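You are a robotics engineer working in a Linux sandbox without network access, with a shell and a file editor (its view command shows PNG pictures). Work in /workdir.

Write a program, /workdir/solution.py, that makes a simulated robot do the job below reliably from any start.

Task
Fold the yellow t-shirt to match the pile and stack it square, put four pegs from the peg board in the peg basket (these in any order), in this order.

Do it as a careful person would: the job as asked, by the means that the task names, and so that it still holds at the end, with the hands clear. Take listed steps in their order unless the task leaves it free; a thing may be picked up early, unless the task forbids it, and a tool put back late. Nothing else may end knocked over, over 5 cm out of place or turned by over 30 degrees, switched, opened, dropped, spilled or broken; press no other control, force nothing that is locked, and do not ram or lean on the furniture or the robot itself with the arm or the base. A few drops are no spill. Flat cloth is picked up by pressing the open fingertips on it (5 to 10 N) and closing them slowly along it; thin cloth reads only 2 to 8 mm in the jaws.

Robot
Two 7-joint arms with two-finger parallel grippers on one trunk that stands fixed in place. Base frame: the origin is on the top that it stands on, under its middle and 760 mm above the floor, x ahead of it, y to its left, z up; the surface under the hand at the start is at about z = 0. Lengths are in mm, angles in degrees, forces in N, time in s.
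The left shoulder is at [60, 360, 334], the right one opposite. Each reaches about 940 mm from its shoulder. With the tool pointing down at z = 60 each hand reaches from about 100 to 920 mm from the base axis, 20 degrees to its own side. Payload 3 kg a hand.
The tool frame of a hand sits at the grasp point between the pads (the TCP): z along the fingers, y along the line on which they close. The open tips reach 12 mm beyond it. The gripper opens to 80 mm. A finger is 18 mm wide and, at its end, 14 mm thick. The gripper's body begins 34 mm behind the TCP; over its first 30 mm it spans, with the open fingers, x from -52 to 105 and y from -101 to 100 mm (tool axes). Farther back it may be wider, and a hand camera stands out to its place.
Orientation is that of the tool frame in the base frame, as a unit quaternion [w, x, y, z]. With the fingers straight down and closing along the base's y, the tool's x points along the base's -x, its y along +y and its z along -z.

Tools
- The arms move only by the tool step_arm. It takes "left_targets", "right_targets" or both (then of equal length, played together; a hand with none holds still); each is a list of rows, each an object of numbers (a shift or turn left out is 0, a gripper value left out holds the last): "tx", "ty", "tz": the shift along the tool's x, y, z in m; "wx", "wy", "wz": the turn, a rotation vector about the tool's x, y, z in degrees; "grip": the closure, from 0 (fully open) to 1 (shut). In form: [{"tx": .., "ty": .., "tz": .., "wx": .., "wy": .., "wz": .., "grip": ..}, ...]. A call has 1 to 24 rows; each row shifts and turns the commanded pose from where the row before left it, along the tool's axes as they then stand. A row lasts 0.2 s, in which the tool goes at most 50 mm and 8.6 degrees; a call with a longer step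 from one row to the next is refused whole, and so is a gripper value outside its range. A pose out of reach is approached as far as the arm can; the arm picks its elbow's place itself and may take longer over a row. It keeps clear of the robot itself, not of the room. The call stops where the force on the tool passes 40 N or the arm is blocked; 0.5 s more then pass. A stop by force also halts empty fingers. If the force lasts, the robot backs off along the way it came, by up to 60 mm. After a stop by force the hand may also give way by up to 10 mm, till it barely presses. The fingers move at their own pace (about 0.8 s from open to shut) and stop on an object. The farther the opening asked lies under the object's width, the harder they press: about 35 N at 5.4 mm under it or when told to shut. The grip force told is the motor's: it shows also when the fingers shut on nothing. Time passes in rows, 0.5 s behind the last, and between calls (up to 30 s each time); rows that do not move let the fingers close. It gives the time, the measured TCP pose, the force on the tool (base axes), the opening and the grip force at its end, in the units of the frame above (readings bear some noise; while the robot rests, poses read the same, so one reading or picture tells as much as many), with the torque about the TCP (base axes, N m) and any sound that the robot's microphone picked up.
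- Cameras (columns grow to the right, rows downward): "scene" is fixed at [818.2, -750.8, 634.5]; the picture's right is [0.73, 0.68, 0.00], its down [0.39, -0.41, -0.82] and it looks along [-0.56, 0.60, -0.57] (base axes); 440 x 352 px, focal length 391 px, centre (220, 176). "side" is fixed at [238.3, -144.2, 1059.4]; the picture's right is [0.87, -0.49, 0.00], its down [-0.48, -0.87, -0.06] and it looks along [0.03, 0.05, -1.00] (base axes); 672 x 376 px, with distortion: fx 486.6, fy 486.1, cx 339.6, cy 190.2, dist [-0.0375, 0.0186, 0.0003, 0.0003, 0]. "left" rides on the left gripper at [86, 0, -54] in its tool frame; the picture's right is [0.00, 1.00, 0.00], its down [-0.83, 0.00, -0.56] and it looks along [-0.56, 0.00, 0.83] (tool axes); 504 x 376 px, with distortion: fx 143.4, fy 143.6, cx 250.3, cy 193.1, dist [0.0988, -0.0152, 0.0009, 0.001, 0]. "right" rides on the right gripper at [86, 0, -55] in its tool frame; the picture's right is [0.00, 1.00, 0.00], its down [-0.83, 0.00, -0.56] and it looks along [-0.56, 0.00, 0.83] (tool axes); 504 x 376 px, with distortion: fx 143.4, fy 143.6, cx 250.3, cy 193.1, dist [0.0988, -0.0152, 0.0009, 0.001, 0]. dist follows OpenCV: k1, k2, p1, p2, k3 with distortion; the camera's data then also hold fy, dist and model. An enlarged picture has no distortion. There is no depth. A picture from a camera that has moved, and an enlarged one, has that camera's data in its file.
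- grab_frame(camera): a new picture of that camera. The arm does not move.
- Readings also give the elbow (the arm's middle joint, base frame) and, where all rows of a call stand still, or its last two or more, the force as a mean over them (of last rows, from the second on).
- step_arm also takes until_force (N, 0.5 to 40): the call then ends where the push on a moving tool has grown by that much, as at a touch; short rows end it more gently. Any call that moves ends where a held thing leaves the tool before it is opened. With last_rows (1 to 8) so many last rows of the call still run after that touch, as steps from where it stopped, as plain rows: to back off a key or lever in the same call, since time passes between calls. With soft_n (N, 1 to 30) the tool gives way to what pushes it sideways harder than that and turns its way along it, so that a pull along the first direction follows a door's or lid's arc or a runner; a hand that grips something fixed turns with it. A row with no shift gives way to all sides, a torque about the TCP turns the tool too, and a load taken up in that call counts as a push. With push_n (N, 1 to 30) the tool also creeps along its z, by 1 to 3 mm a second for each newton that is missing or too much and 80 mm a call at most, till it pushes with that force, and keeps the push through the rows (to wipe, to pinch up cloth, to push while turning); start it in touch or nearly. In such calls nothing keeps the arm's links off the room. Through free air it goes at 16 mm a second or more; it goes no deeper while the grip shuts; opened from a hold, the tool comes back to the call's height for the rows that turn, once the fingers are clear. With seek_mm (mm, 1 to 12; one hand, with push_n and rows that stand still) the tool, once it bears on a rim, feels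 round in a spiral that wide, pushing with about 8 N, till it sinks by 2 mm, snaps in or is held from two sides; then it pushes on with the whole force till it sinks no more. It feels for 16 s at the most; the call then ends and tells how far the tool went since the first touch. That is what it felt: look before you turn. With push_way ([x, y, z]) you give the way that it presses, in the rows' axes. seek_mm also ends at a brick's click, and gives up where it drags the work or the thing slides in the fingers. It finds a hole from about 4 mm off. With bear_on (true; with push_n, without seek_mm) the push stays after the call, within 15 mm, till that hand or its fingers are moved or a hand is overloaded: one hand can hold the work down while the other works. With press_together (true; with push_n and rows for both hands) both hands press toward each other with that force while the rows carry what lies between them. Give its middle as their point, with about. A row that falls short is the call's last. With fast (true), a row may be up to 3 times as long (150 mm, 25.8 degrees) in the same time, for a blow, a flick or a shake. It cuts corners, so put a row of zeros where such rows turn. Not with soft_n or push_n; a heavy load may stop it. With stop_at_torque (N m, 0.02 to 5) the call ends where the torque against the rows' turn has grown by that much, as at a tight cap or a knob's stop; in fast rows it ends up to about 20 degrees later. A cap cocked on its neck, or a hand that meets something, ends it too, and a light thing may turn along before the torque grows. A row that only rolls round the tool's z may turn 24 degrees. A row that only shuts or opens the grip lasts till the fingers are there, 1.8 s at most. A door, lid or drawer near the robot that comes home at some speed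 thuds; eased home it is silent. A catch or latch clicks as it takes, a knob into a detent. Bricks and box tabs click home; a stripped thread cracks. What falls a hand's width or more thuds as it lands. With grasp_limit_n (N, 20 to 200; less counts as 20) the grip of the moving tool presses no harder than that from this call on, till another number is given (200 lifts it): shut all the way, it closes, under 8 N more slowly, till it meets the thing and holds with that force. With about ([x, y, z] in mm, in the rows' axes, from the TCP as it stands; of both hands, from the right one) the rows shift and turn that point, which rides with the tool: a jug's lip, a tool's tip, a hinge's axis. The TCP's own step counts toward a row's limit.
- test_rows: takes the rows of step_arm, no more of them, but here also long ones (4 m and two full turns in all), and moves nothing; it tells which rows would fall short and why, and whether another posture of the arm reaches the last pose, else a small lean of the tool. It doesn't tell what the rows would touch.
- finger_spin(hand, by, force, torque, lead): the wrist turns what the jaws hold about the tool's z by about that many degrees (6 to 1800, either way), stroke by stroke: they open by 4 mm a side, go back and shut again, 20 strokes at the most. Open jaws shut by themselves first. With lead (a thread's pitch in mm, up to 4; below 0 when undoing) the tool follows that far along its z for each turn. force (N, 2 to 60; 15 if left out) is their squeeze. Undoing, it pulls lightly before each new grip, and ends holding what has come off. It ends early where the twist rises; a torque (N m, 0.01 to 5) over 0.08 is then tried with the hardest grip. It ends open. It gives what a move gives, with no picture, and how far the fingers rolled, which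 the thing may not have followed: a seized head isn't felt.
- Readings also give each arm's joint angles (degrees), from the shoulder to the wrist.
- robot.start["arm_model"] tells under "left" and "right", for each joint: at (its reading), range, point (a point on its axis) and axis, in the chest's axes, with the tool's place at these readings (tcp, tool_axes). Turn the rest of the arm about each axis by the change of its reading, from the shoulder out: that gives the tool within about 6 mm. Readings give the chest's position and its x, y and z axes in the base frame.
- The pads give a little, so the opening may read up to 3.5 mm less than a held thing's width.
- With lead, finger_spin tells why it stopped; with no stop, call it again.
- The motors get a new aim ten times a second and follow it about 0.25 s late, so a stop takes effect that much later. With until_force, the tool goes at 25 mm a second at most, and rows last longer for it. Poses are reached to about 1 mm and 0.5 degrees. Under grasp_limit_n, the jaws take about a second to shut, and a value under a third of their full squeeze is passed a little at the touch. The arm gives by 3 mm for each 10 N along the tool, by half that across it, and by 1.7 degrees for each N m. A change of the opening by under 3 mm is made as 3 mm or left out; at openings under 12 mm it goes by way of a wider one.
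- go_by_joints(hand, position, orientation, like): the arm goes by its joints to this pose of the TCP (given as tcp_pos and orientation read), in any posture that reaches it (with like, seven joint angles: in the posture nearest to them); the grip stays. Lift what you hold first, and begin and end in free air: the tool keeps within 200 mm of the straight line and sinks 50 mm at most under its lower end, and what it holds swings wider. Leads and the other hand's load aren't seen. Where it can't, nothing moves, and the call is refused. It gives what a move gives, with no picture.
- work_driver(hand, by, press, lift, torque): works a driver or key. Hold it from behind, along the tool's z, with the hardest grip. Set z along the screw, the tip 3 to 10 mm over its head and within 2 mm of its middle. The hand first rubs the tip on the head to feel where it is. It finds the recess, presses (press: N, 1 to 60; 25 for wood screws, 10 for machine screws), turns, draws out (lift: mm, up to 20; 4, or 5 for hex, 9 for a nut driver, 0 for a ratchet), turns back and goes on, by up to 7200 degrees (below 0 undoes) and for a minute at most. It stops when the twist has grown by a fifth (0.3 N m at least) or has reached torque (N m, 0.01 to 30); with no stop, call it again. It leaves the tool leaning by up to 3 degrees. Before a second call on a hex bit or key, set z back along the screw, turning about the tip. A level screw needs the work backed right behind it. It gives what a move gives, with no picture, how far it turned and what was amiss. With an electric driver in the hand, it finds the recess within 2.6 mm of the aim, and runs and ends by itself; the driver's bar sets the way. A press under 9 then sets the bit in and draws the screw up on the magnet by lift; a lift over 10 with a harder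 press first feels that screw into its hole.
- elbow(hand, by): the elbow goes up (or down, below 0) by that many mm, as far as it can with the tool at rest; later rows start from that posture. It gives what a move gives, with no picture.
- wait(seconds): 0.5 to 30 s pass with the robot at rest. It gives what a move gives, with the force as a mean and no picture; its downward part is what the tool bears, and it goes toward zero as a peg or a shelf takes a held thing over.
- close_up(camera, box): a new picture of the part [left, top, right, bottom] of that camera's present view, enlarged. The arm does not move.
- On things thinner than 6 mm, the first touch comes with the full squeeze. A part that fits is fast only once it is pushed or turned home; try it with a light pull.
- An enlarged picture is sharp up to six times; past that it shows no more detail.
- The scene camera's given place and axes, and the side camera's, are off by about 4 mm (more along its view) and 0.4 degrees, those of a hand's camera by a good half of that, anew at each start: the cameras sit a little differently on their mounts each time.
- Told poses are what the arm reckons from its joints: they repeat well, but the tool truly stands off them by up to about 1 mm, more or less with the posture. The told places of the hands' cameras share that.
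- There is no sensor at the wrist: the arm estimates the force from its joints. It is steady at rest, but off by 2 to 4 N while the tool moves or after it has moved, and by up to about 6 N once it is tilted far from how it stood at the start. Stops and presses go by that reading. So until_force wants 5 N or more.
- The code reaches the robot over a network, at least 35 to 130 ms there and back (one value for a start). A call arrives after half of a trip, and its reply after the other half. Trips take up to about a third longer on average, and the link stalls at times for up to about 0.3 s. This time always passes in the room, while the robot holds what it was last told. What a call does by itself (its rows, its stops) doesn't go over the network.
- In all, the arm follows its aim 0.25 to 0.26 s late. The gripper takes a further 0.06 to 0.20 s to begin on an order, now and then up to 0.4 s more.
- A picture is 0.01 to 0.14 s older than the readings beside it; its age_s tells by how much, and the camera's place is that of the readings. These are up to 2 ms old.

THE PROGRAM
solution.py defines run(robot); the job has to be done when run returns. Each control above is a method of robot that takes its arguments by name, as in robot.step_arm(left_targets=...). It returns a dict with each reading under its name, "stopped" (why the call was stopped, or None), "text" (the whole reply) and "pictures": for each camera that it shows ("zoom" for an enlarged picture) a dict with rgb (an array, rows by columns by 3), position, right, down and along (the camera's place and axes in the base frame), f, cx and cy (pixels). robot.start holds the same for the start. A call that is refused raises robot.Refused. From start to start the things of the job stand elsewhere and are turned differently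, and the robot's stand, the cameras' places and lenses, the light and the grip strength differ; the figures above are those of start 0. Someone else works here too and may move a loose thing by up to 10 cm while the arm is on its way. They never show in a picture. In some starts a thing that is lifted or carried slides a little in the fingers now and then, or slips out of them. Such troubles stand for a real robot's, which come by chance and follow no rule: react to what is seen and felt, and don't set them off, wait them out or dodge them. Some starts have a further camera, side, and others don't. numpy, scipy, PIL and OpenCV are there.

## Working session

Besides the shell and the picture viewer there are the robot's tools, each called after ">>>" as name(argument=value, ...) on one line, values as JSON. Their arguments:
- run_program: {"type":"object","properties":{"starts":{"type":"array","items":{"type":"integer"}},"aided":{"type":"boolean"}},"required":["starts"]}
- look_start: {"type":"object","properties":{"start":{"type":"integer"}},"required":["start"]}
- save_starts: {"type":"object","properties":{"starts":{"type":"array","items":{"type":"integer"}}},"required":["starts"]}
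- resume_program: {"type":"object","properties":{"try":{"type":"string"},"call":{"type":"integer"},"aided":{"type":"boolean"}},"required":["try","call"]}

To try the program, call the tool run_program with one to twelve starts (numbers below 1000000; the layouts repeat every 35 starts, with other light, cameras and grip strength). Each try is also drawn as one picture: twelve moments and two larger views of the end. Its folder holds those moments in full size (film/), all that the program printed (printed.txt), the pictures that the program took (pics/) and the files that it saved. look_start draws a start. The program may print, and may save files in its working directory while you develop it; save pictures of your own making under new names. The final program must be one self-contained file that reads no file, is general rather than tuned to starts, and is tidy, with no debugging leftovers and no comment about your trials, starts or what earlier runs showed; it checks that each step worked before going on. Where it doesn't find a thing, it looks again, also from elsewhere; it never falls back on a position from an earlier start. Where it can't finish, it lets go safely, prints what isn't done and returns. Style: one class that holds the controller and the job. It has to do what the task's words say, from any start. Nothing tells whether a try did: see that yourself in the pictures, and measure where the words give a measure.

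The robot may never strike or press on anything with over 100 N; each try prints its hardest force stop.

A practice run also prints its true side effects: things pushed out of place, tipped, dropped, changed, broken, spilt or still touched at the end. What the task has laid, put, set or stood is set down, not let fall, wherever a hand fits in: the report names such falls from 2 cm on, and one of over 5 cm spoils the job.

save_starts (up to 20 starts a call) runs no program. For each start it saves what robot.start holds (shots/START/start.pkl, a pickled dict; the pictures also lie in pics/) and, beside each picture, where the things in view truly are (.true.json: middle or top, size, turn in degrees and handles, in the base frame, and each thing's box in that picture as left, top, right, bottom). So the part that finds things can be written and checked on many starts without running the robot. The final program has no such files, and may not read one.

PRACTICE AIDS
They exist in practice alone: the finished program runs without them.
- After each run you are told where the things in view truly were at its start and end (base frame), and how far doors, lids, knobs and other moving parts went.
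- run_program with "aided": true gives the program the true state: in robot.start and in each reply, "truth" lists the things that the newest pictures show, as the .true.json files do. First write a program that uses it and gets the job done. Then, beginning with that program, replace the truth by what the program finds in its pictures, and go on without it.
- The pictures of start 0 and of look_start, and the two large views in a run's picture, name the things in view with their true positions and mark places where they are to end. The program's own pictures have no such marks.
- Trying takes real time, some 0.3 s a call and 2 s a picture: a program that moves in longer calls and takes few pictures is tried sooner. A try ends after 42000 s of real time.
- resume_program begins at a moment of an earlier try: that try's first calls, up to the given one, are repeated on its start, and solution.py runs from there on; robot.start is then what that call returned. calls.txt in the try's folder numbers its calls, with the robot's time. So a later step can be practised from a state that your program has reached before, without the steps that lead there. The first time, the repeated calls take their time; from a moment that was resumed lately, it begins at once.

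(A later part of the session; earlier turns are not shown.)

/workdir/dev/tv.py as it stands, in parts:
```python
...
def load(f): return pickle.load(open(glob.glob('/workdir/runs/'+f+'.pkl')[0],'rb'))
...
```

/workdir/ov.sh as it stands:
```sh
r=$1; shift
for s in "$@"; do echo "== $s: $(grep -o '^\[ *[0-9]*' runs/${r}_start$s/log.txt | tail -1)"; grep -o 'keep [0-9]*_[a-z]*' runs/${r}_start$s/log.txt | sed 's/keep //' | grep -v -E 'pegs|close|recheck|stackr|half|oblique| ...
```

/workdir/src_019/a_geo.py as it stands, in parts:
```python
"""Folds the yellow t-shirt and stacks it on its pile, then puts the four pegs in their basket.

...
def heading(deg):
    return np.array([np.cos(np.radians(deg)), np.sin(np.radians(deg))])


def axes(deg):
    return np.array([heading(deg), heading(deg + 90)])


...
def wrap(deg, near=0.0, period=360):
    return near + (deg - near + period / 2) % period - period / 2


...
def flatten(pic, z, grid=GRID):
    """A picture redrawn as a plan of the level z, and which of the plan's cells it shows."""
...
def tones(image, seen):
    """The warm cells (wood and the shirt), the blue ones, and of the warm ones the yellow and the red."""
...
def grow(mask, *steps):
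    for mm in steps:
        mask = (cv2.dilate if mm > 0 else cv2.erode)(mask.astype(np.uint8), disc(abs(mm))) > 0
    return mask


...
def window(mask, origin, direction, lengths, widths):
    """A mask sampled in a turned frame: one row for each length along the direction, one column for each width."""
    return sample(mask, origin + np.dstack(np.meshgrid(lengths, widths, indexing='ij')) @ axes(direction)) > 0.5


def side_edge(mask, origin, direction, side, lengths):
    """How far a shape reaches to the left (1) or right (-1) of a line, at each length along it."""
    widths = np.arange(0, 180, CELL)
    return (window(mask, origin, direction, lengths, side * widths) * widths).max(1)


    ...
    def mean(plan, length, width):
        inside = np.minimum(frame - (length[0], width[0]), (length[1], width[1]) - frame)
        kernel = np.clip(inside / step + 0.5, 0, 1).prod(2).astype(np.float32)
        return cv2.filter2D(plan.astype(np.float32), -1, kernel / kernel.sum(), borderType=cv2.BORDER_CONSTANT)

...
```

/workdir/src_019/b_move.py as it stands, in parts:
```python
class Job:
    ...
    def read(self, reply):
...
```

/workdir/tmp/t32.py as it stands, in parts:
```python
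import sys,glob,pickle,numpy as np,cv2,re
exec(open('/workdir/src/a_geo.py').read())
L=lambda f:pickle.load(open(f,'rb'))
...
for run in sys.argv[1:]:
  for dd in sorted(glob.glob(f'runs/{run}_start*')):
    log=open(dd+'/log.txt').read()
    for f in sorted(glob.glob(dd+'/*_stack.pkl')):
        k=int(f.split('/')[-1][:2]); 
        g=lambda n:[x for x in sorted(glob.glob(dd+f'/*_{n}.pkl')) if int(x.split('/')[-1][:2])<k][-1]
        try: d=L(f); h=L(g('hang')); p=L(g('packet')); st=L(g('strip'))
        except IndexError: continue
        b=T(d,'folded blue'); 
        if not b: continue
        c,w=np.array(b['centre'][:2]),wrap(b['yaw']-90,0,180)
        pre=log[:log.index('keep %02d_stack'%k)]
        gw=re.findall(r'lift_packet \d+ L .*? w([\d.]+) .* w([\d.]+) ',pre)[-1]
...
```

```bash
cd /workdir; cat dev/fake.py; cat tmp/dry10.py; grep -h -i -E 'leant|blocked' runs/01[5-9]_start*/log.txt | grep -v TROUBLE | cut -c1-200 | sed -E 's/row [0-9]+/row N/' | sort | uniq -c | sort -rn | head -20
```

```text
"""dry run: kinematic fake robot, checks row limits, reach and rough clearance"""
import sys, os, pickle, numpy as np, traceback
sys.path.insert(0,'/workdir/dev'); import kin
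from scipy.spatial.transform import Rotation as Rot
class Refused(Exception): pass
def balls(h,q):
    p,R,pts,ax=kin.fk(h,q); B=[]
    def seg(a,b,r,tag,n=6):
        for t in np.linspace(0,1,n): B.append((*(a+(b-a)*t),r,tag))
    seg(pts[0]-[0,0,300],pts[0],75,0); seg(pts[0]-ax[1]*60,pts[0]+ax[1]*60,62,0,3)
    seg(pts[0],pts[3],62,1); seg(pts[3],pts[4],55,2); seg(pts[4],p-R[:,2]*210,48,3,3); seg(p-R[:,2]*270,p-R[:,2]*120,47,3,4)
    seg(p+R@[-10,-68,-70],p+R@[-10,68,-70],38,4); seg(p+R@[50,0,-70],p+R@[78,0,-62],27,4,2)
    return np.array(B)
def where():
    return '>'.join(f.name for f in traceback.extract_stack() if f.name not in ('<module>','go','play','step_arm','where','check','run','travel'))
class Fake:
    Refused=Refused
    def __init__(s, start, pics=None):
        s.start=pickle.load(open(f'/workdir/shots/{start}/start.pkl','rb')); s.r=dict(s.start); s.pics=pics; s.q={h:np.array(s.r[h+'_joint angles']) for h in ('left','right')}; s.said=set()
    def check(s):
        A,B=balls('left',s.q['left']),balls('right',s.q['right']); out=[]
        D=np.linalg.norm(A[:,None,:3]-B[None,:,:3],axis=2)-A[:,None,3]-B[None,:,3]; i,j=np.unravel_index(D.argmin(),D.shape)
        out.append((D.min(),'arms L%d R%d'%(A[i,4],B[j,4])))
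        for n,X in (('L',A),('R',B)):
            out.append(((np.hypot(X[:,0],X[:,1])-X[:,3]-25).min(),n+' pole'))
            a,b=X[X[:,4]<=1],X[X[:,4]>=3]; out.append(((np.linalg.norm(a[:,None,:3]-b[None,:,:3],axis=2)-a[:,None,3]-b[None,:,3]).min(),n+' self'))
        return min(out)
    def step_arm(s, **k):
        r=dict(s.r); S={}; worst=(1e9,); bad=None
        for h in ('left','right'):
            if k.get(h+'_targets'):
                w,x,y,z=r[h+'_orientation']; S[h]=[np.array(r[h+'_tcp_pos']),Rot.from_quat([x,y,z,w]).as_matrix()]; n=len(k[h+'_targets']); assert n<=24
        for i in range(n):
            for h in S:
                row=k[h+'_targets'][i]; p,R=S[h]
                t=np.array([row.get(a,0) for a in ('tx','ty','tz')])*1000; w=np.array([row.get(a,0) for a in ('wx','wy','wz')]); m=3 if k.get('fast') else 1
                assert np.linalg.norm(t)<=50*m and np.linalg.norm(w)<=8.6*m,(t,w)
                assert not (k.get('fast') and 'push_n' in k)
                p=p+R@t; R=R@Rot.from_rotvec(w,degrees=True).as_matrix(); q=s.q[h].copy(); q[0]+=q[2]*.3*np.cos(np.radians(q[1])); q[2]*=.7; s.q[h],e=kin.ik(h,p,R,q,margin=1); S[h]=[p,R]
                if e>3 and (not bad or e>bad[0]): bad=(e.round(),h,p.round(),s.q[h].round())
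                if 'grip' in row: r[h+'_gripper_width']=max(4,80*(1-row['grip'])); r[h+'_grip_force']=33*(row['grip']>.9)
            c=s.check()
            if c[0]<worst[0]: worst=(*c,[S[h][0].round() for h in S])
            if 'until_force' in k and len(S)==2 and np.linalg.norm(S['left'][0]-S['right'][0])>getattr(s,'taut',1e9): r['stopped']='the force on the tool changed as was asked'; break
        else: r['stopped']=None
        if bad: print('REACH',where(),*bad)
        if worst[0]<25: print('CLOSE',where(),round(worst[0]),*worst[1:])
        for h,(p,R) in S.items():
            if 'push_n' in k: p=np.r_[p[:2],15]
            x,y,z,w=Rot.from_matrix(R).as_quat(); r[h+'_tcp_pos']=p; r[h+'_orientation']=[w,x,y,z]; r[h+'_joint angles']=s.q[h].round()
        r['time_s']+=n*0.2+0.65+2.5*('push_n' in k); r['text']=''; s.r=r; return r
    def go_by_joints(s,hand,position,orientation,like):
        w,x,y,z=orientation; s.q[hand],e=kin.ik(hand,np.array(position),Rot.from_quat([x,y,z,w]).as_matrix(),like); print('JOINTS',where(),hand,np.round(position),s.q[hand].round(),round(e))
        s.r=dict(s.r,**{hand+'_tcp_pos':position,hand+'_orientation':orientation,hand+'_joint angles':s.q[hand]}); return s.r
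    def wait(s,seconds): s.r=dict(s.r,time_s=s.r['time_s']+seconds); return s.r
    def close_up(s,camera,box):
        p,t=s.pics(s,camera); return dict(pictures={'zoom':p,camera:p},truth=t)
    def grab_frame(s,camera): return s.close_up(camera,None)
import sys,os,pickle,glob,json,numpy as np,cv2
sys.path[:0]=['/workdir','/workdir/dev']; os.chdir('/workdir/tmp/dry')
from fake import Fake; import solution as S; from solution import *
S.DRY=True
def poly(P):
    m=np.zeros(GRID.shape[:2],np.uint8); cv2.fillPoly(m,[np.round((np.array(P)-ORIGIN)/CELL).astype(np.int32)],1); return m>0
half=[(0,155),(260,155),(237,181),(310,236),(390,130),(420,55)]
for run,pile in (('008_start9',((320,387),-17)),('008_start1',((347,385),-9)),('008_start26',((395,399),-24)),('008_start4',((369,343),31)),('009_start19',((378,377),17))):
    st=int(run[9:]); d=pickle.load(open(f'/workdir/runs/{run}/01_survey.pkl','rb'))
    r=Fake(st,lambda s,c:(d['pic'],d['truth'])); j=Job(r); j.keep=lambda *a,**k:None; j.survey(); print('==',st,j.edge,j.lane)
    m=j.look(); r.taut=440; j.shake(m,None,False); j.look(); r.taut=1e9; print('spread',r.r['time_s'])
    j.turn(np.array([340,j.mid+140]),np.array([350,j.mid-140])); j.look(); print('turn',r.r['time_s'],j.ends)
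    j.lay_by_hem(j.ends[1],j.ends[0]); j.look(); print('lay',r.r['time_s'],j.ends)
    j.lay_by_hem(*j.ends); j.look(); print('lay2',r.r['time_s'],j.ends)
    e=j.ends
    way=angle(e[0]-e[1])-90; o=np.mean(e,0)-12*heading(way); m=poly([o+(v,u)@axes(way) for v,u in half]+[o+(v,-u)@axes(way) for v,u in half[::-1]])
    U=(GRID-o)@heading(way+90); V=(GRID-o)@heading(way); ms=[m&(U<93),m&(abs(U)<93),m&(abs(U)<93)&(V>180)]
    def look(z=0): j.overhead((360,j.mid),560,300,300); return ms.pop(0)
    j.look=look
    for h in HANDS: m=j.fold_side(h,m,o,way)
    print('flips',r.r['time_s']); j.fold_hem_up(m,way); j.overhead(pile[0],480,230,230); j.lay_on_pile(np.array(pile[0],float),pile[1],j.lift_packet(j.look(),way)); j.portrait=lambda *a:None; j.stack_faults(np.array(pile[0],float),pile[1]); print("stack",r.r['time_s']); j.take_back(np.array(pile[0],float),pile[1]); print('back',r.r['time_s'])
      3        stopped in row N (left hand): the arm was blocked (arm near the other arm); the commanded pose is now the measured one []
      1        stopped in row N (right hand): the arm was blocked; the commanded pose is now the measured one ['the right forearm leant on something, up to 23 N']
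```

```bash
cd /workdir; cat > tmp/t33.py <<'E'
import sys,glob,pickle,numpy as np,cv2,re
exec(open('/workdir/src/a_geo.py').read())
L=lambda f:pickle.load(open(f,'rb'))
T=lambda d,n:{t['name'][:11]:t for t in d['truth'] or []}.get(n)
R=[]
for run in sys.argv[1:]:
  for dd in sorted(glob.glob(f'runs/{run}_start*')):
    log=open(dd+'/log.txt').read()
    for f in sorted(glob.glob(dd+'/*_stack.pkl')):
        k=int(f.split('/')[-1][:2]); 
        g=lambda n:[x for x in sorted(glob.glob(dd+f'/*_{n}.pkl')) if int(x.split('/')[-1][:2])<k][-1]
        try: d=L(f); H=[L(g('halfl')),L(g('halfr'))]
        except IndexError: continue
        pre=log[:log.index('keep %02d_stack'%k)]
        m=[float(x) for x in re.findall(r'pile \[([-\d.]+), ([-\d.]+)\] ([-\d.]+)',pre)[-1]]; w=m[2]; c=np.array(m[:2])-3*heading(w)
        b=T(d,'folded blue'); cb,wb=np.array(b['centre'][:2]),wrap(b['yaw']-90,0,180)
        F=lambda p:(np.array(p[:2])-cb)@axes(wb).T
        ye=T(d,'yellow t-sh'); C=np.array([F(p) for p in ye['corners']]); C=C[np.argsort(C[:,0])]; nk=F(ye['neck'])
        out=[];sd=[]
        for h,s in zip(H,(1,-1)):
            image,seen=flatten(h['pic'],60); yellow=grow(tones(image,seen)[2],2,-6,4)
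            ls=np.arange(-190,0,2.); W=window(yellow,c,w,ls,s*np.arange(0,60,4)); t=ls[W.argmax(0)]; out+=[np.percentile(t,25)]
            edges=side_edge(yellow,c,w,s,ls); tip=min((edges>8).argmax(),60); sd.append(np.median(edges[tip+14:tip+27]))
        st=re.findall(r'stack \[([-\d.]+), ([-\d.]+)\] ([-\d.]+) \[([-\d.]+), ([-\d.]+)\]',log[len(pre):])[0]
        R.append((np.mean(out),run,dd[14:],k,out,sd,nk.round(),C[:2,0].mean().round(),C[2:,0].mean().round(),'near side mid',C[:2,1].mean().round(),'far',C[2:,1].mean().round(),st,(c-cb)@axes(wb).T))
for r in sorted(R): print('%5.0f'%r[0],*r[1:4],'tips %4.0f %4.0f'%tuple(r[4]),'aside %3.0f (w %3.0f)'%((r[5][0]-r[5][1])/2,sum(r[5])),'neck',*r[6:-2],'own',*r[-2],'pile err',r[-1].round())
E
python3 tmp/t33.py 018 019
```

```text
 -142 018 9 15 tips -140 -144 aside   4 (w 208) neck [-130.   48.] -91.0 96.0 near side mid 13.0 far 3.0 own -12.0 3.9 -14.0 215.2 217.2 pile err [ 1. -5.]
 -127 018 5 17 tips -129 -125 aside   7 (w 166) neck [-113.   14.] -104.0 108.0 near side mid 7.0 far -1.0 own 4.4 -2.8 -1.0 237.3 177.8 pile err [ 0. -2.]
 -124 019 9 36 tips -116 -131 aside   3 (w 210) neck [-123.   26.] -113.0 109.0 near side mid -13.0 far -2.0 own -2.8 -4.4 -3.5 227.0 190.8 pile err [ 1. -5.]
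 -123 018 6 32 tips -120 -126 aside  -8 (w 216) neck [-129.    5.] -99.0 127.0 near side mid -6.0 far -1.0 own 4.0 0.8 0.0 244.5 210.7 pile err [1. 1.]
 -123 018 9 37 tips -124 -122 aside  -9 (w 206) neck [-128.   -7.] -101.0 119.0 near side mid -18.0 far 4.0 own 3.9 -3.9 -1.0 242.0 193.9 pile err [ 1. -5.]
 -122 019 7 38 tips -117 -128 aside   3 (w 166) neck [-93.   3.] -87.0 119.0 near side mid 9.0 far 4.0 own 20.5 4.4 -1.5 224.8 174.5 pile err [1. 0.]
 -122 018 7 15 tips -127 -116 aside   3 (w 186) neck [-123.  -28.] -105.0 108.0 near side mid -1.0 far 4.0 own 0.09 -1.03 0.5 234.7 187.8 pile err [1. 0.]
 -120 018 6 14 tips -114 -127 aside  15 (w 190) neck [-111.  -21.] -109.0 106.0 near side mid 12.0 far 6.0 own 2.2 -0.4 3.0 222.0 203.5 pile err [1. 2.]
 -118 019 21 22 tips -124 -112 aside  -9 (w 154) neck [-90. -38.] -99.0 119.0 near side mid -23.0 far 4.0 own 14.2 -7.6 7.5 221.7 173.7 pile err [ 3. -1.]
 -117 018 2 33 tips -122 -112 aside  -8 (w 188) neck [-99. -21.] -90.0 113.0 near side mid -11.0 far -4.0 own 10.8 -3.2 5.5 221.7 193.0 pile err [ 4. -1.]
 -116 019 6 15 tips -112 -121 aside  16 (w 204) neck [-121.   -9.] -106.0 115.0 near side mid 0.0 far 3.0 own 1.8 5.5 1.0 231.2 203.7 pile err [0. 1.]
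 -116 018 10 19 tips -114 -118 aside  19 (w 194) neck [-122.    7.] -109.0 130.0 near side mid 10.0 far 3.0 own 7.2 9.7 -1.5 244.6 196.4 pile err [ 2. -0.]
 -116 018 4 26 tips -114 -117 aside   6 (w 232) neck [-123.   -2.] -109.0 109.0 near side mid 7.0 far 2.0 own -1.3 3.2 -5.5 227.8 221.0 pile err [-3. -1.]
 -115 018 1 12 tips -116 -114 aside   4 (w 156) neck [-117.   13.] -111.0 107.0 near side mid 8.0 far -3.0 own -0.9 4.5 -1.5 228.5 183.6 pile err [0. 1.]
 -115 018 4 46 tips -116 -114 aside   4 (w 244) neck [-126.  -24.] -118.0 107.0 near side mid -12.0 far 1.0 own -5.8 7.6 7.0 231.3 228.1 pile err [-2. -1.]
 -115 019 5 38 tips -112 -118 aside   3 (w 206) neck [-108.   34.] -111.0 107.0 near side mid -0.0 far -4.0 own 1.02 -0.77 -6.5 223.3 204.4 pile err [ 0. -2.]
 -114 018 0 13 tips -113 -116 aside   1 (w 174) neck [-113.    6.] -105.0 118.0 near side mid -9.0 far 5.0 own 6.2 -2.3 1.0 237.1 183.8 pile err [ 4. -3.]
 -114 019 13 21 tips -116 -112 aside   7 (w 210) neck [-122.  -16.] -132.0 103.0 near side mid 6.0 far 1.0 own -2.7 7.1 0.5 225.9 211.5 pile err [ 0. -0.]
 -114 018 7 34 tips -112 -115 aside  12 (w 212) neck [-120.   -3.] -93.0 101.0 near side mid 12.0 far -1.0 own -2.1 -0.4 -8.5 223.4 207.8 pile err [ 1. -0.]
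 -113 018 8 13 tips -112 -114 aside   1 (w 166) neck [-114.  -11.] -97.0 110.0 near side mid -12.0 far 3.0 own 4.6 -2.1 2.5 226.2 185.2 pile err [ 1. -1.]
 -113 019 20 19 tips -107 -119 aside   8 (w 160) neck [-101.   18.] -98.0 114.0 near side mid 8.0 far 1.0 own 11.0 4.1 -5.5 224.8 168.9 pile err [0. 0.]
 -112 019 21 52 tips -118 -106 aside  -8 (w 172) neck [-90. -18.] -73.0 125.0 near side mid -17.0 far 3.0 own 19.6 -3.9 5.5 218.3 182.0 pile err [ 3. -1.]
 -110 019 2 17 tips -107 -113 aside   3 (w 170) neck [-102.  -13.] -97.0 109.0 near side mid -5.0 far 5.0 own 6.7 8.1 2.5 218.2 195.8 pile err [ 4. -2.]
 -110 019 17 18 tips -107 -112 aside   4 (w 184) neck [-104.   -0.] -96.0 111.0 near side mid 13.0 far -0.0 own 8.1 7.0 -1.0 225.5 187.0 pile err [1. 3.]
 -109 019 2 40 tips -108 -110 aside   9 (w 162) neck [-99.  -1.] -101.0 117.0 near side mid 11.0 far 6.0 own 12.3 3.6 5.5 218.4 187.6 pile err [ 4. -1.]
 -108 018 11 18 tips -108 -108 aside  -4 (w 220) neck [-108.    1.] -92.0 113.0 near side mid 1.0 far -0.0 own 6.3 -1.7 0.5 227.9 202.1 pile err [ 1. -1.]
 -108 019 14 17 tips -106 -110 aside   4 (w 168) neck [-117.    8.] -101.0 105.0 near side mid 3.0 far -1.0 own 0.4 2.6 1.5 227.4 189.8 pile err [-1. -2.]
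 -101 019 16 17 tips -101 -101 aside   0 (w 184) neck [-91.   6.] -73.0 124.0 near side mid -4.0 far -6.0 own 22.7 -1.0 -4.5 223.3 183.2 pile err [0. 1.]
  -98 019 7 20 tips  -89 -108 aside  -5 (w 194) neck [-80.   1.] -70.0 111.0 near side mid 5.0 far -1.0 own 21.5 -9.1 -6.0 204.5 184.3 pile err [ 1. -0.]
  -94 019 5 20 tips  -92  -97 aside  -2 (w 180) neck [-85.  -6.] -70.0 120.0 near side mid -6.0 far -8.0 own 27.7 -4.7 2.0 219.5 179.3 pile err [ 0. -2.]
  -88 019 16 34 tips  -93  -82 aside   5 (w 182) neck [-79.   8.] -63.0 126.0 near side mid 4.0 far -1.0 own 28.6 4.3 -0.5 214.9 181.7 pile err [-1.  0.]
  -87 019 20 39 tips  -80  -94 aside  -7 (w 174) neck [-78. -11.] -70.0 120.0 near side mid -13.0 far -4.0 own 26.7 -7.6 0.0 205.9 173.6 pile err [ 1. -1.]
```

```bash
cd /workdir; grep -n -E 'basket|recheck|set down|TROUBLE|pegs \[' runs/019_start6/log.txt | cut -c1-230 | head -50; ls runs/019_start6 | tr '\n' ' ' | sed 's/[0-9]*_[a-z]*.pkl//g'
```

```text
119:    basket [[374.1, -390.8], 0] {'centre': [535.0, -385.0, 25.0], 'size': [150.0, 130.0, 50.0], 'yaw': 92.0, 'tilt': 0, 'foot_top_z': [0.0, 50.0]}
121:    basket [[362.1, -390.8], 0] {'centre': [535.0, -385.0, 25.0], 'size': [150.0, 130.0, 50.0], 'yaw': 92.0, 'tilt': 0, 'foot_top_z': [0.0, 50.0]}
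122:    pegs [[0.33000001311302185, [254.1, -368.8], 135]]
147:    set down [400.6, -39.6, 20.0]
160:[3341|237.2] put_in_basket 9 R 361 -391 119 (1 0 1) F -1 1 -0 w15.4 g20 j-16/-51
161:    recheck None {'centre': [535.0, -385.0, 25.0], 'size': [150.0, 130.0, 50.0], 'yaw': 92.0, 'tilt': 0, 'foot_top_z': [0.0, 50.0]}
162:    keep 22_recheck
163:[3355|239.9] put_in_basket 6 R 323 -321 330 (-1 0 -0) F 1 0 0 w15.4 g20 j-55/-25
171:    set down [359.6, -412.7, 40.8]
175:    basket [[360.1, -390.8], 0] {'centre': [535.0, -385.0, 25.0], 'size': [150.0, 130.0, 50.0], 'yaw': 92.0, 'tilt': 0, 'foot_top_z': [0.0, 50.0]}
176:    pegs []
179:    pegs [[0.28999999165534973, [476.0, -420.0], 95]]
196:    TROUBLE the peg is not in the jaws basket_pegs>take_peg
199:    basket [[360.1, -390.8], 0] {'centre': [539.0, -386.0, 25.0], 'size': [150.0, 130.0, 50.0], 'yaw': 92.0, 'tilt': 0, 'foot_top_z': [0.0, 50.0]}
200:    pegs []
203:    pegs [[0.23999999463558197, [478.0, -420.0], 95]]
219:    TROUBLE the peg is not in the jaws basket_pegs>take_peg
222:    basket [[344.1, -392.8], 0] {'centre': [544.0, -389.0, 25.0], 'size': [150.0, 130.0, 50.0], 'yaw': 89.0, 'tilt': 0, 'foot_top_z': [0.0, 50.0]}
223:    pegs []
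226:    pegs [[0.25999999046325684, [482.0, -420.0], 90]]
242:    TROUBLE the peg is not in the jaws basket_pegs>take_peg
245:    basket [[342.1, -390.8], 0] {'centre': [548.0, -391.0, 25.0], 'size': [150.0, 130.0, 50.0], 'yaw': 87.0, 'tilt': 0, 'foot_top_z': [0.0, 50.0]}
246:    pegs []
249:    pegs [[0.2800000011920929, [438.0, -416.0], 90], [0.25999999046325684, [486.0, -420.0], 90]]
265:    TROUBLE the peg is not in the jaws basket_pegs>take_peg
268:    basket [[344.1, -392.8], 0] {'centre': [548.0, -391.0, 25.0], 'size': [150.0, 130.0, 50.0], 'yaw': 87.0, 'tilt': 0, 'foot_top_z': [0.0, 50.0]}
269:    pegs []
272:    pegs [[0.25, [486.0, -416.0], 90], [0.2199999988079071, [440.0, -424.0], 90]]
292:[3888|392.0] put_in_basket 7 R 344 -393 120 (0 1 0) F 1 0 -0 w15.7 g20 j-13/5
293:    recheck None {'centre': [549.0, -391.0, 25.0], 'size': [150.0, 130.0, 50.0], 'yaw': 88.0, 'tilt': 0, 'foot_top_z': [0.0, 50.0]}
294:    keep 38_recheck
295:[3899|393.9] put_in_basket 6 R 303 -323 330 (1 0 -0) F 1 1 -0 w15.7 g20 j-55/7
303:    set down [359.8, -372.1, 40.3]
307:    basket [[344.1, -392.8], 0] {'centre': [549.0, -391.0, 25.0], 'size': [150.0, 130.0, 50.0], 'yaw': 88.0, 'tilt': 0, 'foot_top_z': [0.0, 50.0]}
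308:    pegs [[0.3700000047683716, [440.1, -418.8], 85]]
324:    TROUBLE the peg is not in the jaws basket_pegs>take_peg
327:    basket [[344.1, -392.8], 0] {'centre': [549.0, -391.0, 25.0], 'size': [150.0, 130.0, 50.0], 'yaw': 88.0, 'tilt': 0, 'foot_top_z': [0.0, 50.0]}
328:    pegs [[0.28999999165534973, [440.1, -422.8], 85]]
343:    TROUBLE a finger has landed on something basket_pegs>take_peg
345:    basket [[344.1, -392.8], 0] {'centre': [549.0, -391.0, 25.0], 'size': [150.0, 130.0, 50.0], 'yaw': 88.0, 'tilt': 0, 'foot_top_z': [0.0, 50.0]}
346:    pegs [[0.28999999165534973, [440.1, -422.8], 85]]
361:    TROUBLE a finger has landed on something basket_pegs>take_peg
363:    basket [[344.1, -392.8], 0] {'centre': [549.0, -391.0, 25.0], 'size': [150.0, 130.0, 50.0], 'yaw': 88.0, 'tilt': 0, 'foot_top_z': [0.0, 50.0]}
364:    pegs [[0.28999999165534973, [440.1, -422.8], 85]]
379:    TROUBLE a finger has landed on something basket_pegs>take_peg
381:    basket [[360.1, -390.8], 0] {'centre': [549.0, -391.0, 25.0], 'size': [150.0, 130.0, 50.0], 'yaw': 88.0, 'tilt': 0, 'foot_top_z': [0.0, 50.0]}
382:    pegs []
385:    pegs [[0.20999999344348907, [492.0, -440.0], 100]]
401:    TROUBLE the peg is not in the jaws basket_pegs>take_peg
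404:    basket [[344.1, -392.8], 0] {'centre': [534.0, -376.0, 25.0], 'size': [150.0, 130.0, 50.0], 'yaw': 103.0, 'tilt': 0, 'foot_top_z': [0.0, 50.0]}
01_survey.jpg  02_spread.jpg  03_hem.jpg  04_flip.jpg  05_held.jpg  06_flip.jpg  07_held.jpg  08_held.jpg  09_strip.jpg  10_pile.jpg  11_packet.jpg  12_hang.jpg  13_halfl.jpg  14_halfr.jpg  15_stack.jpg  16_stackr.jpg  17_oblique.jpg  18_final.jpg  19_pegs.jpg  20_close.jpg  21_close.jpg  22_recheck.jpg  23_pegs.jpg  24_pegs.jpg  25_close.jpg  26_pegs.jpg  27_pegs.jpg  28_close.jpg  29_pegs.jpg  30_pegs.jpg  31_close.jpg  32_pegs.jpg  33_pegs.jpg  34_close.jpg  35_pegs.jpg  36_pegs.jpg  37_close.jpg  38_recheck.jpg  39_pegs.jpg  40_close.jpg  41_pegs.jpg  42_close.jpg  43_pegs.jpg  44_close.jpg  45_pegs.jpg  46_close.jpg  47_pegs.jpg  48_pegs.jpg  49_close.jpg  50_pegs.jpg  51_close.jpg  52_pegs.jpg  53_pegs.jpg  54_close.jpg  55_pegs.jpg  56_pegs.jpg  57_close.jpg  58_pegs.jpg  59_pegs.jpg  60_close.jpg  61_pegs.jpg  62_pegs.jpg  63_close.jpg  64_recheck.jpg  65_pegs.jpg  66_close.jpg  67_pegs.jpg  68_close.jpg  69_recheck.jpg  70_pegs.jpg  calls.txt film film.png joints.txt log.txt pics printed.txt solution.py 
```

```bash
cd /workdir; python3 - <<'E'
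import cv2,numpy as np
ims=[cv2.imread(f'runs/019_start6/{n}.jpg') for n in ('01_survey','19_pegs','23_pegs','24_pegs')]
print([i.shape for i in ims])
ims=[cv2.resize(i,(int(i.shape[1]*300/i.shape[0]),300)) for i in ims]
cv2.imwrite('tmp/o.jpg',np.hstack(ims))
E
ls runs/*/[0-9]*_pegs.pkl | wc -l; ls runs/*/[0-9]*_pegs.pkl | cut -d/ -f2 | sort | uniq -c | tr '\n' ' '; python3 - <<'E'
import json,glob
for s in range(35):
    T={}
    for f in glob.glob(f'/workdir/shots/{s}/**/*.true.json',recursive=True):
        d=json.load(open(f)); d=d if isinstance(d,list) else d.get('things',d)
        for t in d:
            if 'centre' in t and ('basket' in t['name'] or 'board' in t['name']): T[t['name']]=(t['centre'],t['size'],t['yaw'])
    print(s,T)
E
```

```text
[(320, 310, 3), (376, 504, 3), (376, 504, 3), (376, 504, 3)]
539
     12 012_start0       4 012_start11      12 012_start12      39 012_start2       6 012_start20      12 012_start24       5 012_start25      12 012_start27      13 012_start33       4 012_start34       4 012_start4       4 012_start9       8 013_start0       5 013_start1      47 013_start15       4 013_start16       5 013_start19       5 013_start2       9 013_start24      44 013_start26       5 013_start27       5 013_start33       4 013_start8       4 013_start9       6 014_start1       5 014_start15       6 014_start18       5 014_start2       8 014_start24       7 014_start25       6 014_start28       4 014_start3       6 014_start30       5 014_start34       6 014_start9       5 015_start15      11 015_start18       5 015_start25       9 015_start3       5 015_start30       5 015_start32       5 015_start34       3 015_start9       5 016_start18       7 016_start25       5 016_start28       6 016_start3       5 016_start9       4 017_start1       5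 017_start12       5 017_start19       5 017_start21       5 017_start26       5 017_start28       5 017_start3       8 017_start34       5 017_start5       5 017_start7       6 017_start9       5 018_start0       6 018_start1       8 018_start10       6 018_start11       5 018_start8       5 019_start14       5 019_start17      29 019_start6 0 {'peg basket': ([488.0, -311.0, 25.0], [150.0, 130.0, 50.0], 89.0), 'peg board': ([297.0, -245.0, 5.0], [140.0, 180.0, 10.0], 86.0)}
1 {'peg board': ([351.0, -392.0, 5.0], [140.0, 180.0, 10.0], 95.0), 'peg basket': ([540.0, -424.0, 25.0], [150.0, 130.0, 50.0], 80.0)}
2 {'peg board': ([332.0, -396.0, 5.0], [140.0, 180.0, 10.0], 54.0), 'peg basket': ([553.0, -372.0, 25.0], [150.0, 130.0, 50.0], 89.0)}
3 {'peg basket': ([537.0, -384.0, 25.0], [150.0, 130.0, 50.0], 81.0), 'peg board': ([337.0, -347.0, 5.0], [140.0, 180.0, 10.0], 102.0)}
4 {'peg basket': ([490.0, -370.0, 25.0], [150.0, 130.0, 50.0], 84.0), 'peg board': ([294.0, -306.0, 5.0], [140.0, 180.0, 10.0], 82.0)}
5 {'peg basket': ([534.0, -352.0, 25.0], [150.0, 130.0, 50.0], 89.0), 'peg board': ([332.0, -381.0, 5.0], [140.0, 180.0, 10.0], 93.0)}
6 {'peg basket': ([535.0, -385.0, 25.0], [150.0, 130.0, 50.0], 92.0), 'peg board': ([357.0, -389.0, 5.0], [140.0, 180.0, 10.0], 91.0), 'linen board': ([431.0, 322.0, 5.0], [210.0, 260.0, 10.0], 108.0)}
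7 {'peg basket': ([516.0, -412.0, 25.0], [150.0, 130.0, 50.0], 90.0), 'peg board': ([334.0, -350.0, 5.0], [140.0, 180.0, 10.0], 88.0)}
8 {'peg board': ([338.0, -388.0, 5.0], [140.0, 180.0, 10.0], 88.0), 'peg basket': ([540.0, -375.0, 25.0], [150.0, 130.0, 50.0], 100.0)}
9 {'peg basket': ([491.0, -280.0, 25.0], [150.0, 130.0, 50.0], 97.0), 'peg board': ([288.0, -250.0, 5.0], [140.0, 180.0, 10.0], 98.0)}
10 {'peg board': ([345.0, -301.0, 5.0], [140.0, 180.0, 10.0], 85.0), 'peg basket': ([542.0, -275.0, 25.0], [150.0, 130.0, 50.0], 79.0)}
11 {'peg board': ([348.0, -403.0, 5.0], [140.0, 180.0, 10.0], 101.0), 'peg basket': ([547.0, -405.0, 25.0], [150.0, 130.0, 50.0], 87.0)}
12 {'peg board': ([330.0, -373.0, 5.0], [140.0, 180.0, 10.0], 98.0), 'peg basket': ([535.0, -404.0, 25.0], [150.0, 130.0, 50.0], 85.0)}
13 {'peg basket': ([517.0, -360.0, 25.0], [150.0, 130.0, 50.0], 86.0), 'peg board': ([336.0, -382.0, 5.0], [140.0, 180.0, 10.0], 91.0)}
14 {'peg board': ([344.0, -405.0, 5.0], [140.0, 180.0, 10.0], 100.0), 'peg basket': ([534.0, -418.0, 25.0], [150.0, 130.0, 50.0], 95.0)}
15 {'peg basket': ([533.0, -360.0, 25.0], [150.0, 130.0, 50.0], 89.0), 'peg board': ([343.0, -325.0, 5.0], [140.0, 180.0, 10.0], 90.0)}
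16 {'peg basket': ([526.0, -424.0, 25.0], [150.0, 130.0, 50.0], 81.0), 'peg board': ([335.0, -366.0, 5.0], [140.0, 180.0, 10.0], 95.0)}
17 {'peg board': ([336.0, -339.0, 5.0], [140.0, 180.0, 10.0], 92.0), 'peg basket': ([523.0, -361.0, 25.0], [150.0, 130.0, 50.0], 87.0)}
18 {'peg basket': ([536.0, -387.0, 25.0], [150.0, 130.0, 50.0], 89.0), 'peg board': ([341.0, -369.0, 5.0], [140.0, 180.0, 10.0], 83.0)}
19 {'peg board': ([333.0, -351.0, 5.0], [140.0, 180.0, 10.0], 87.0), 'peg basket': ([531.0, -368.0, 25.0], [150.0, 130.0, 50.0], 89.0)}
20 {'peg basket': ([547.0, -356.0, 25.0], [150.0, 130.0, 50.0], 88.0), 'peg board': ([355.0, -381.0, 5.0], [140.0, 180.0, 10.0], 92.0)}
21 {'peg basket': ([525.0, -323.0, 25.0], [150.0, 130.0, 50.0], 83.0), 'peg board': ([334.0, -295.0, 5.0], [140.0, 180.0, 10.0], 82.0)}
22 {'peg basket': ([535.0, -408.0, 25.0], [150.0, 130.0, 50.0], 103.0), 'peg board': ([335.0, -377.0, 5.0], [140.0, 180.0, 10.0], 79.0)}
23 {'peg board': ([338.0, -400.0, 5.0], [140.0, 180.0, 10.0], 76.0), 'peg basket': ([544.0, -414.0, 25.0], [150.0, 130.0, 50.0], 94.0)}
24 {'peg basket': ([489.0, -353.0, 25.0], [150.0, 130.0, 50.0], 83.0), 'peg board': ([301.0, -343.0, 5.0], [140.0, 180.0, 10.0], 94.0)}
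25 {'peg basket': ([538.0, -414.0, 25.0], [150.0, 130.0, 50.0], 102.0), 'peg board': ([334.0, -356.0, 5.0], [140.0, 180.0, 10.0], 95.0)}
26 {'peg basket': ([549.0, -271.0, 25.0], [150.0, 130.0, 50.0], 87.0), 'peg board': ([345.0, -296.0, 5.0], [140.0, 180.0, 10.0], 94.0)}
27 {'peg basket': ([541.0, -413.0, 25.0], [150.0, 130.0, 50.0], 95.0), 'peg board': ([346.0, -389.0, 5.0], [140.0, 180.0, 10.0], 95.0), 'linen board': ([387.0, 283.0, 5.0], [210.0, 260.0, 10.0], 82.0)}
28 {'peg basket': ([538.0, -405.0, 25.0], [150.0, 130.0, 50.0], 94.0), 'peg board': ([338.0, -409.0, 5.0], [140.0, 180.0, 10.0], 74.0)}
29 {'peg basket': ([543.0, -423.0, 25.0], [150.0, 130.0, 50.0], 88.0), 'peg board': ([330.0, -362.0, 5.0], [140.0, 180.0, 10.0], 106.0), 'linen board': ([401.0, 311.0, 5.0], [210.0, 260.0, 10.0], 81.0)}
30 {'peg basket': ([537.0, -424.0, 25.0], [150.0, 130.0, 50.0], 93.0), 'peg board': ([339.0, -348.0, 5.0], [140.0, 180.0, 10.0], 104.0), 'linen board': ([427.0, 275.0, 5.0], [210.0, 260.0, 10.0], 119.0)}
31 {'peg basket': ([496.0, -344.0, 25.0], [150.0, 130.0, 50.0], 95.0), 'peg board': ([300.0, -294.0, 5.0], [140.0, 180.0, 10.0], 84.0)}
32 {'peg basket': ([542.0, -270.0, 25.0], [150.0, 130.0, 50.0], 100.0), 'peg board': ([342.0, -243.0, 5.0], [140.0, 180.0, 10.0], 92.0)}
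33 {'peg board': ([330.0, -388.0, 5.0], [140.0, 180.0, 10.0], 99.0), 'peg basket': ([529.0, -421.0, 25.0], [150.0, 130.0, 50.0], 84.0)}
34 {'peg board': ([337.0, -354.0, 5.0], [140.0, 180.0, 10.0], 76.0), 'peg basket': ([535.0, -333.0, 25.0], [150.0, 130.0, 50.0], 84.0)}
```

View /workdir/tmp/o.jpg

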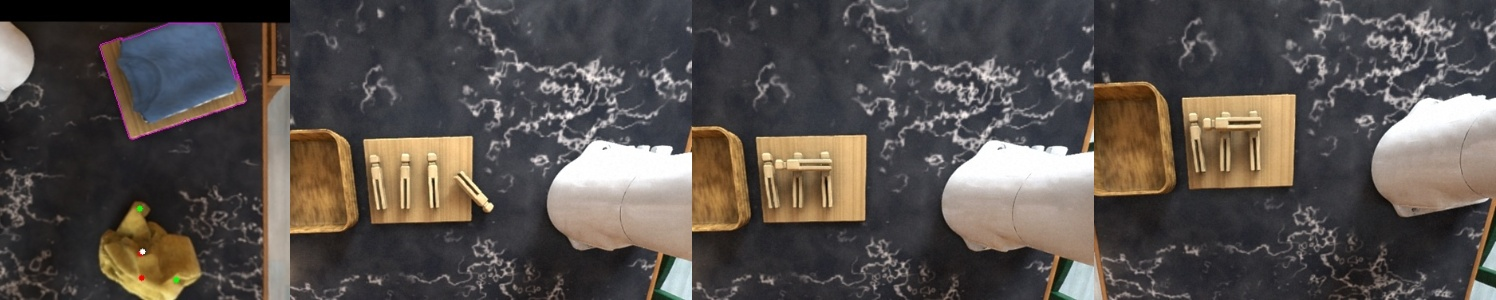

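```bash
cd /workdir; for s in 4 9 21 2 5 7 13 16 20; do grep -B3 -E '^ +stopped.*force on the tool' runs/019_start$s/log.txt | grep -B3 -v -E 'as was asked|^\[|^--|^    [a-zA-Z]' | cut -c1-250 | sed "s/^/$s /"; done | head -70
```

```text
4 [ 784| 48.6] pinch 3 L 175 145 71 (0 0 1) F 1 -1 1 w30.5 g0 j-3/45 R 186 -143 72 (-0 -1 -0) F 4 -0 1 w30.2 g0 j-2/22
4 [ 805| 51.5] feel {'until_force': 5} 11 L 175 146 22 (-0 -0 0) F -2 0 0 w30.5 g0 j13/32 R 186 -144 22 (-1 -0 0) F 1 -0 2 w30.2 g0 j11/18
4 [ 893| 56.3] pinch {'push_n': 7} 5 L 174 147 16 (2 -1 5) F -2 0 2 w3.2 g7 j14/30 R 185 -144 17 (1 0 5) F 1 -2 4 w2.1 g40 j12/17
4        stopped in row 5 (left hand): the force on the tool passed its limit at 54 N (the readings are from after the stop); the commanded pose is now the measured one []
4 --
4 [1815|119.2] pinch 1 L 194 148 17 (-0 0 -0) F 0 0 0 w38.0 g0 j15/29
4 [1828|119.9] pinch 1 L 193 148 19 (1 -0 2) F -0 1 -0 w38.0 g0 j14/31
4 [1853|121.2] pinch {'push_n': 7} 5 L 192 149 14 (1 -1 5) F 1 0 1 w38.0 g0 j15/28
4        stopped in row 4 (left hand): the force on the tool passed its limit at 47 N (the readings are from after the stop); the commanded pose is now the measured one []
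4 --
4 [3940|249.7] pinch 3 L 210 150 71 (0 -0 1) F 1 1 -0 w30.4 g0 j-5/72 R 206 -148 71 (-0 0 1) F 1 -0 1 w29.6 g0 j-3/58
4 [3950|252.2] feel {'until_force': 5} 10 L 210 150 22 (-0 0 0) F 0 -1 0 w30.4 g0 j16/37 R 205 -148 22 (0 0 -0) F 0 0 2 w29.6 g0 j14/32
4 [4001|255.2] pinch {'push_n': 7} 5 L 209 151 15 (1 -1 6) F 0 4 19 w1.6 g40 j17/32 R 205 -148 18 (0 0 4) F 1 0 3 w2.5 g40 j15/29
4        stopped in row 5 (left hand): the force on the tool passed its limit at 60 N (the readings are from after the stop); the commanded pose is now the measured one []
4 --
4 [4190|273.5] feel {'until_force': 5} 11 L 192 144 21 (1 -0 1) F 1 -2 1 w29.6 g0 j14/32 R 199 -145 22 (-0 0 0) F 2 1 1 w30.4 g0 j13/26
4 [4303|279.8] pinch {'push_n': 7} 5 L 192 144 15 (0 -0 6) F -1 2 24 w2.5 g11 j15/28 R 198 -145 16 (1 0 5) F 0 1 5 w3.9 g10 j14/23
4 [4316|280.5] hoist 11 L 192 144 16 (360 1 469) F -0 0 11 w2.5 g10 j15/28 R 198 -145 17 (354 0 468) F 0 1 3 w3.9 g9 j14/23
4        stopped in row 1 (left hand): the force on the tool passed its limit at 52 N (the readings are from after the stop); the commanded pose is now the measured one []
9 [4169|225.9] pinch 3 L 183 194 72 (0 -0 -0) F -1 1 -0 w30.0 g0 j-2/17 R 191 -100 72 (-0 0 -0) F 0 -1 0 w29.7 g0 j0/28
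9 [4195|228.7] feel {'until_force': 5} 11 L 183 194 22 (0 -0 -0) F -2 0 -0 w30.0 g0 j10/16 R 192 -100 21 (-1 1 1) F -1 1 1 w29.7 g0 j14/-1
9 [4233|230.4] pinch {'push_n': 7} 5 L 181 195 18 (2 -1 4) F -3 1 1 w10.2 g0 j11/15 R 192 -99 17 (0 -1 4) F -0 0 1 w0.0 g16 j15/-2
9        stopped in row 5 (left hand): the force on the tool passed its limit at 67 N (the readings are from after the stop); the commanded pose is now the measured one []
9 --
9 [4263|232.0] pinch 1 L 181 195 17 (-0 0 1) F -2 1 -1 w37.5 g0 j11/15 R 192 -99 17 (0 -0 0) F -0 1 1 w38.1 g0 j15/-2
9 [4278|232.9] pinch 1 L 181 195 21 (0 -0 1) F -3 2 -2 w37.5 g0 j10/15 R 192 -99 22 (0 -0 -0) F 0 1 -1 w38.1 g0 j14/0
9 [4303|234.7] pinch {'push_n': 7} 5 L 180 196 16 (1 -1 5) F 0 -0 10 w9.6 g1 j12/14 R 192 -98 15 (-0 -1 7) F -1 1 1 w9.3 g0 j16/-3
9        stopped in row 5 (left hand): the force on the tool passed its limit at 60 N (the readings are from after the stop); the commanded pose is now the measured one []
9 --
9 [4324|235.9] pinch 1 L 179 197 16 (1 -1 0) F -1 -1 3 w44.1 g0 j12/14 R 192 -99 15 (0 0 0) F -0 0 1 w43.8 g0 j16/-3
9 [4336|236.7] pinch 1 L 179 197 21 (0 0 1) F -1 1 -2 w44.4 g0 j11/15 R 192 -99 20 (0 0 0) F -1 0 -1 w43.8 g0 j15/-2
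9 [4364|238.3] pinch {'push_n': 7} 5 L 177 199 18 (2 -2 3) F -2 1 1 w38.7 g2 j11/15 R 192 -98 15 (-1 -1 5) F -1 0 2 w2.4 g10 j16/-3
9        stopped in row 5 (left hand): the force on the tool passed its limit at 73 N (the readings are from after the stop); the commanded pose is now the measured one []
9 --
9 [4905|283.3] pinch 2 L 194 182 17 (0 0 -0) F -1 2 1 w3.3 g21 j14/34
9     MISSED ['right']
9 [4926|284.5] pinch 1 R 215 -110 15 (0 0 -1) F -0 1 2 w36.0 g1 j18/0
9        stopped in row 1 (left hand): the force on the tool passed its limit at 50 N (the readings are from after the stop); the commanded pose is now the measured one []
9 --
9 [9693|697.7] pinch 3 L 203 184 72 (-0 1 -0) F -2 0 0 w29.7 g0 j-3/33 R 201 -107 72 (1 0 -0) F -1 0 1 w29.7 g0 j-1/46
9 [9704|700.5] feel {'until_force': 5} 11 L 202 186 22 (0 -1 0) F -3 2 1 w29.7 g0 j11/25 R 203 -106 22 (-1 -1 0) F -0 -1 0 w29.7 g0 j15/6
9 [9737|704.0] pinch {'push_n': 7} 5 L 202 186 18 (1 -0 4) F -0 3 1 w2.1 g20 j12/24 R 203 -106 15 (0 -1 6) F -0 -0 2 w3.6 g4 j17/2
9        stopped in row 5 (left hand): the force on the tool passed its limit at 51 N (the readings are from after the stop); the commanded pose is now the measured one []
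21 [ 804| 43.3] pinch 1 R 608 -151 14 (0 0 -0) F -0 -1 -2 w49.9 g0 j38/-1
21 [ 823| 44.1] pinch 1 R 607 -152 15 (1 1 4) F 0 -1 -2 w49.9 g0 j38/-1
21 [ 870| 46.0] pinch {'push_n': 7} 5 R 613 -152 14 (-6 0 1) F 0 -2 -2 w23.5 g3 j39/-1
21        stopped in row 5 (right hand): the force on the tool passed its limit at 52 N (the readings are from after the stop); the commanded pose is now the measured one []
21 --
21 [3446|208.9] pinch joints right R 294 -120 140 (0 0 -0) F 0 0 0 w30.2 g0 j-11/-19
21 [3457|210.6] pinch 5 L 283 161 21 (-1 -0 1) F 0 -0 2 w30.2 g0 j15/16 R 268 -120 22 (-0 -0 -0) F 0 -1 -1 w30.2 g0 j15/-13
21 [3562|216.1] pinch {'push_n': 7} 5 L 283 161 16 (-0 -0 5) F -1 -3 3 w2.6 g6 j17/15 R 267 -120 16 (0 1 7) F 0 -0 4 w3.5 g8 j16/-13
21        stopped in row 5 (right hand): the force on the tool passed its limit at 47 N (the readings are from after the stop); the commanded pose is now the measured one []
21 --
21 [6674|458.1] pinch {'push_n': 7} 5 L 582 156 17 (-0 0 5) F -1 0 5 w3.2 g37 j34/2 R 228 -101 15 (0 0 6) F 1 0 4 w3.8 g6 j18/20
21     WEAK ['right']
21 [6683|458.8] pinch 2 R 229 -100 16 (-1 -0 -0) F 0 0 6 w3.5 g12 j18/20
21        stopped in row 1 (right hand): the force on the tool passed its limit at 46 N (the readings are from after the stop); the commanded pose is now the measured one []
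5 [1370| 79.5] pinch 5 L 279 53 142 (4 1 -2) F 2 2 1 w30.2 g0 j-6/19 R 366 -229 141 (1 -0 -1) F -0 1 0 w30.2 g0 j-11/35
5 [1381| 81.2] pinch 5 L 284 54 21 (-0 -0 1) F 2 1 0 w30.2 g0 j19/5 R 288 -229 22 (-1 -0 0) F 1 2 1 w30.2 g0 j15/33
5 [1428| 83.5] pinch {'push_n': 7} 5 L 284 54 15 (-0 1 6) F 1 -0 1 w2.6 g27 j21/3 R 288 -231 18 (0 2 4) F 0 3 1 w2.4 g27 j16/31
5        stopped in row 5 (right hand): the force on the tool passed its limit at 49 N (the readings are from after the stop); the commanded pose is now the measured one []
```

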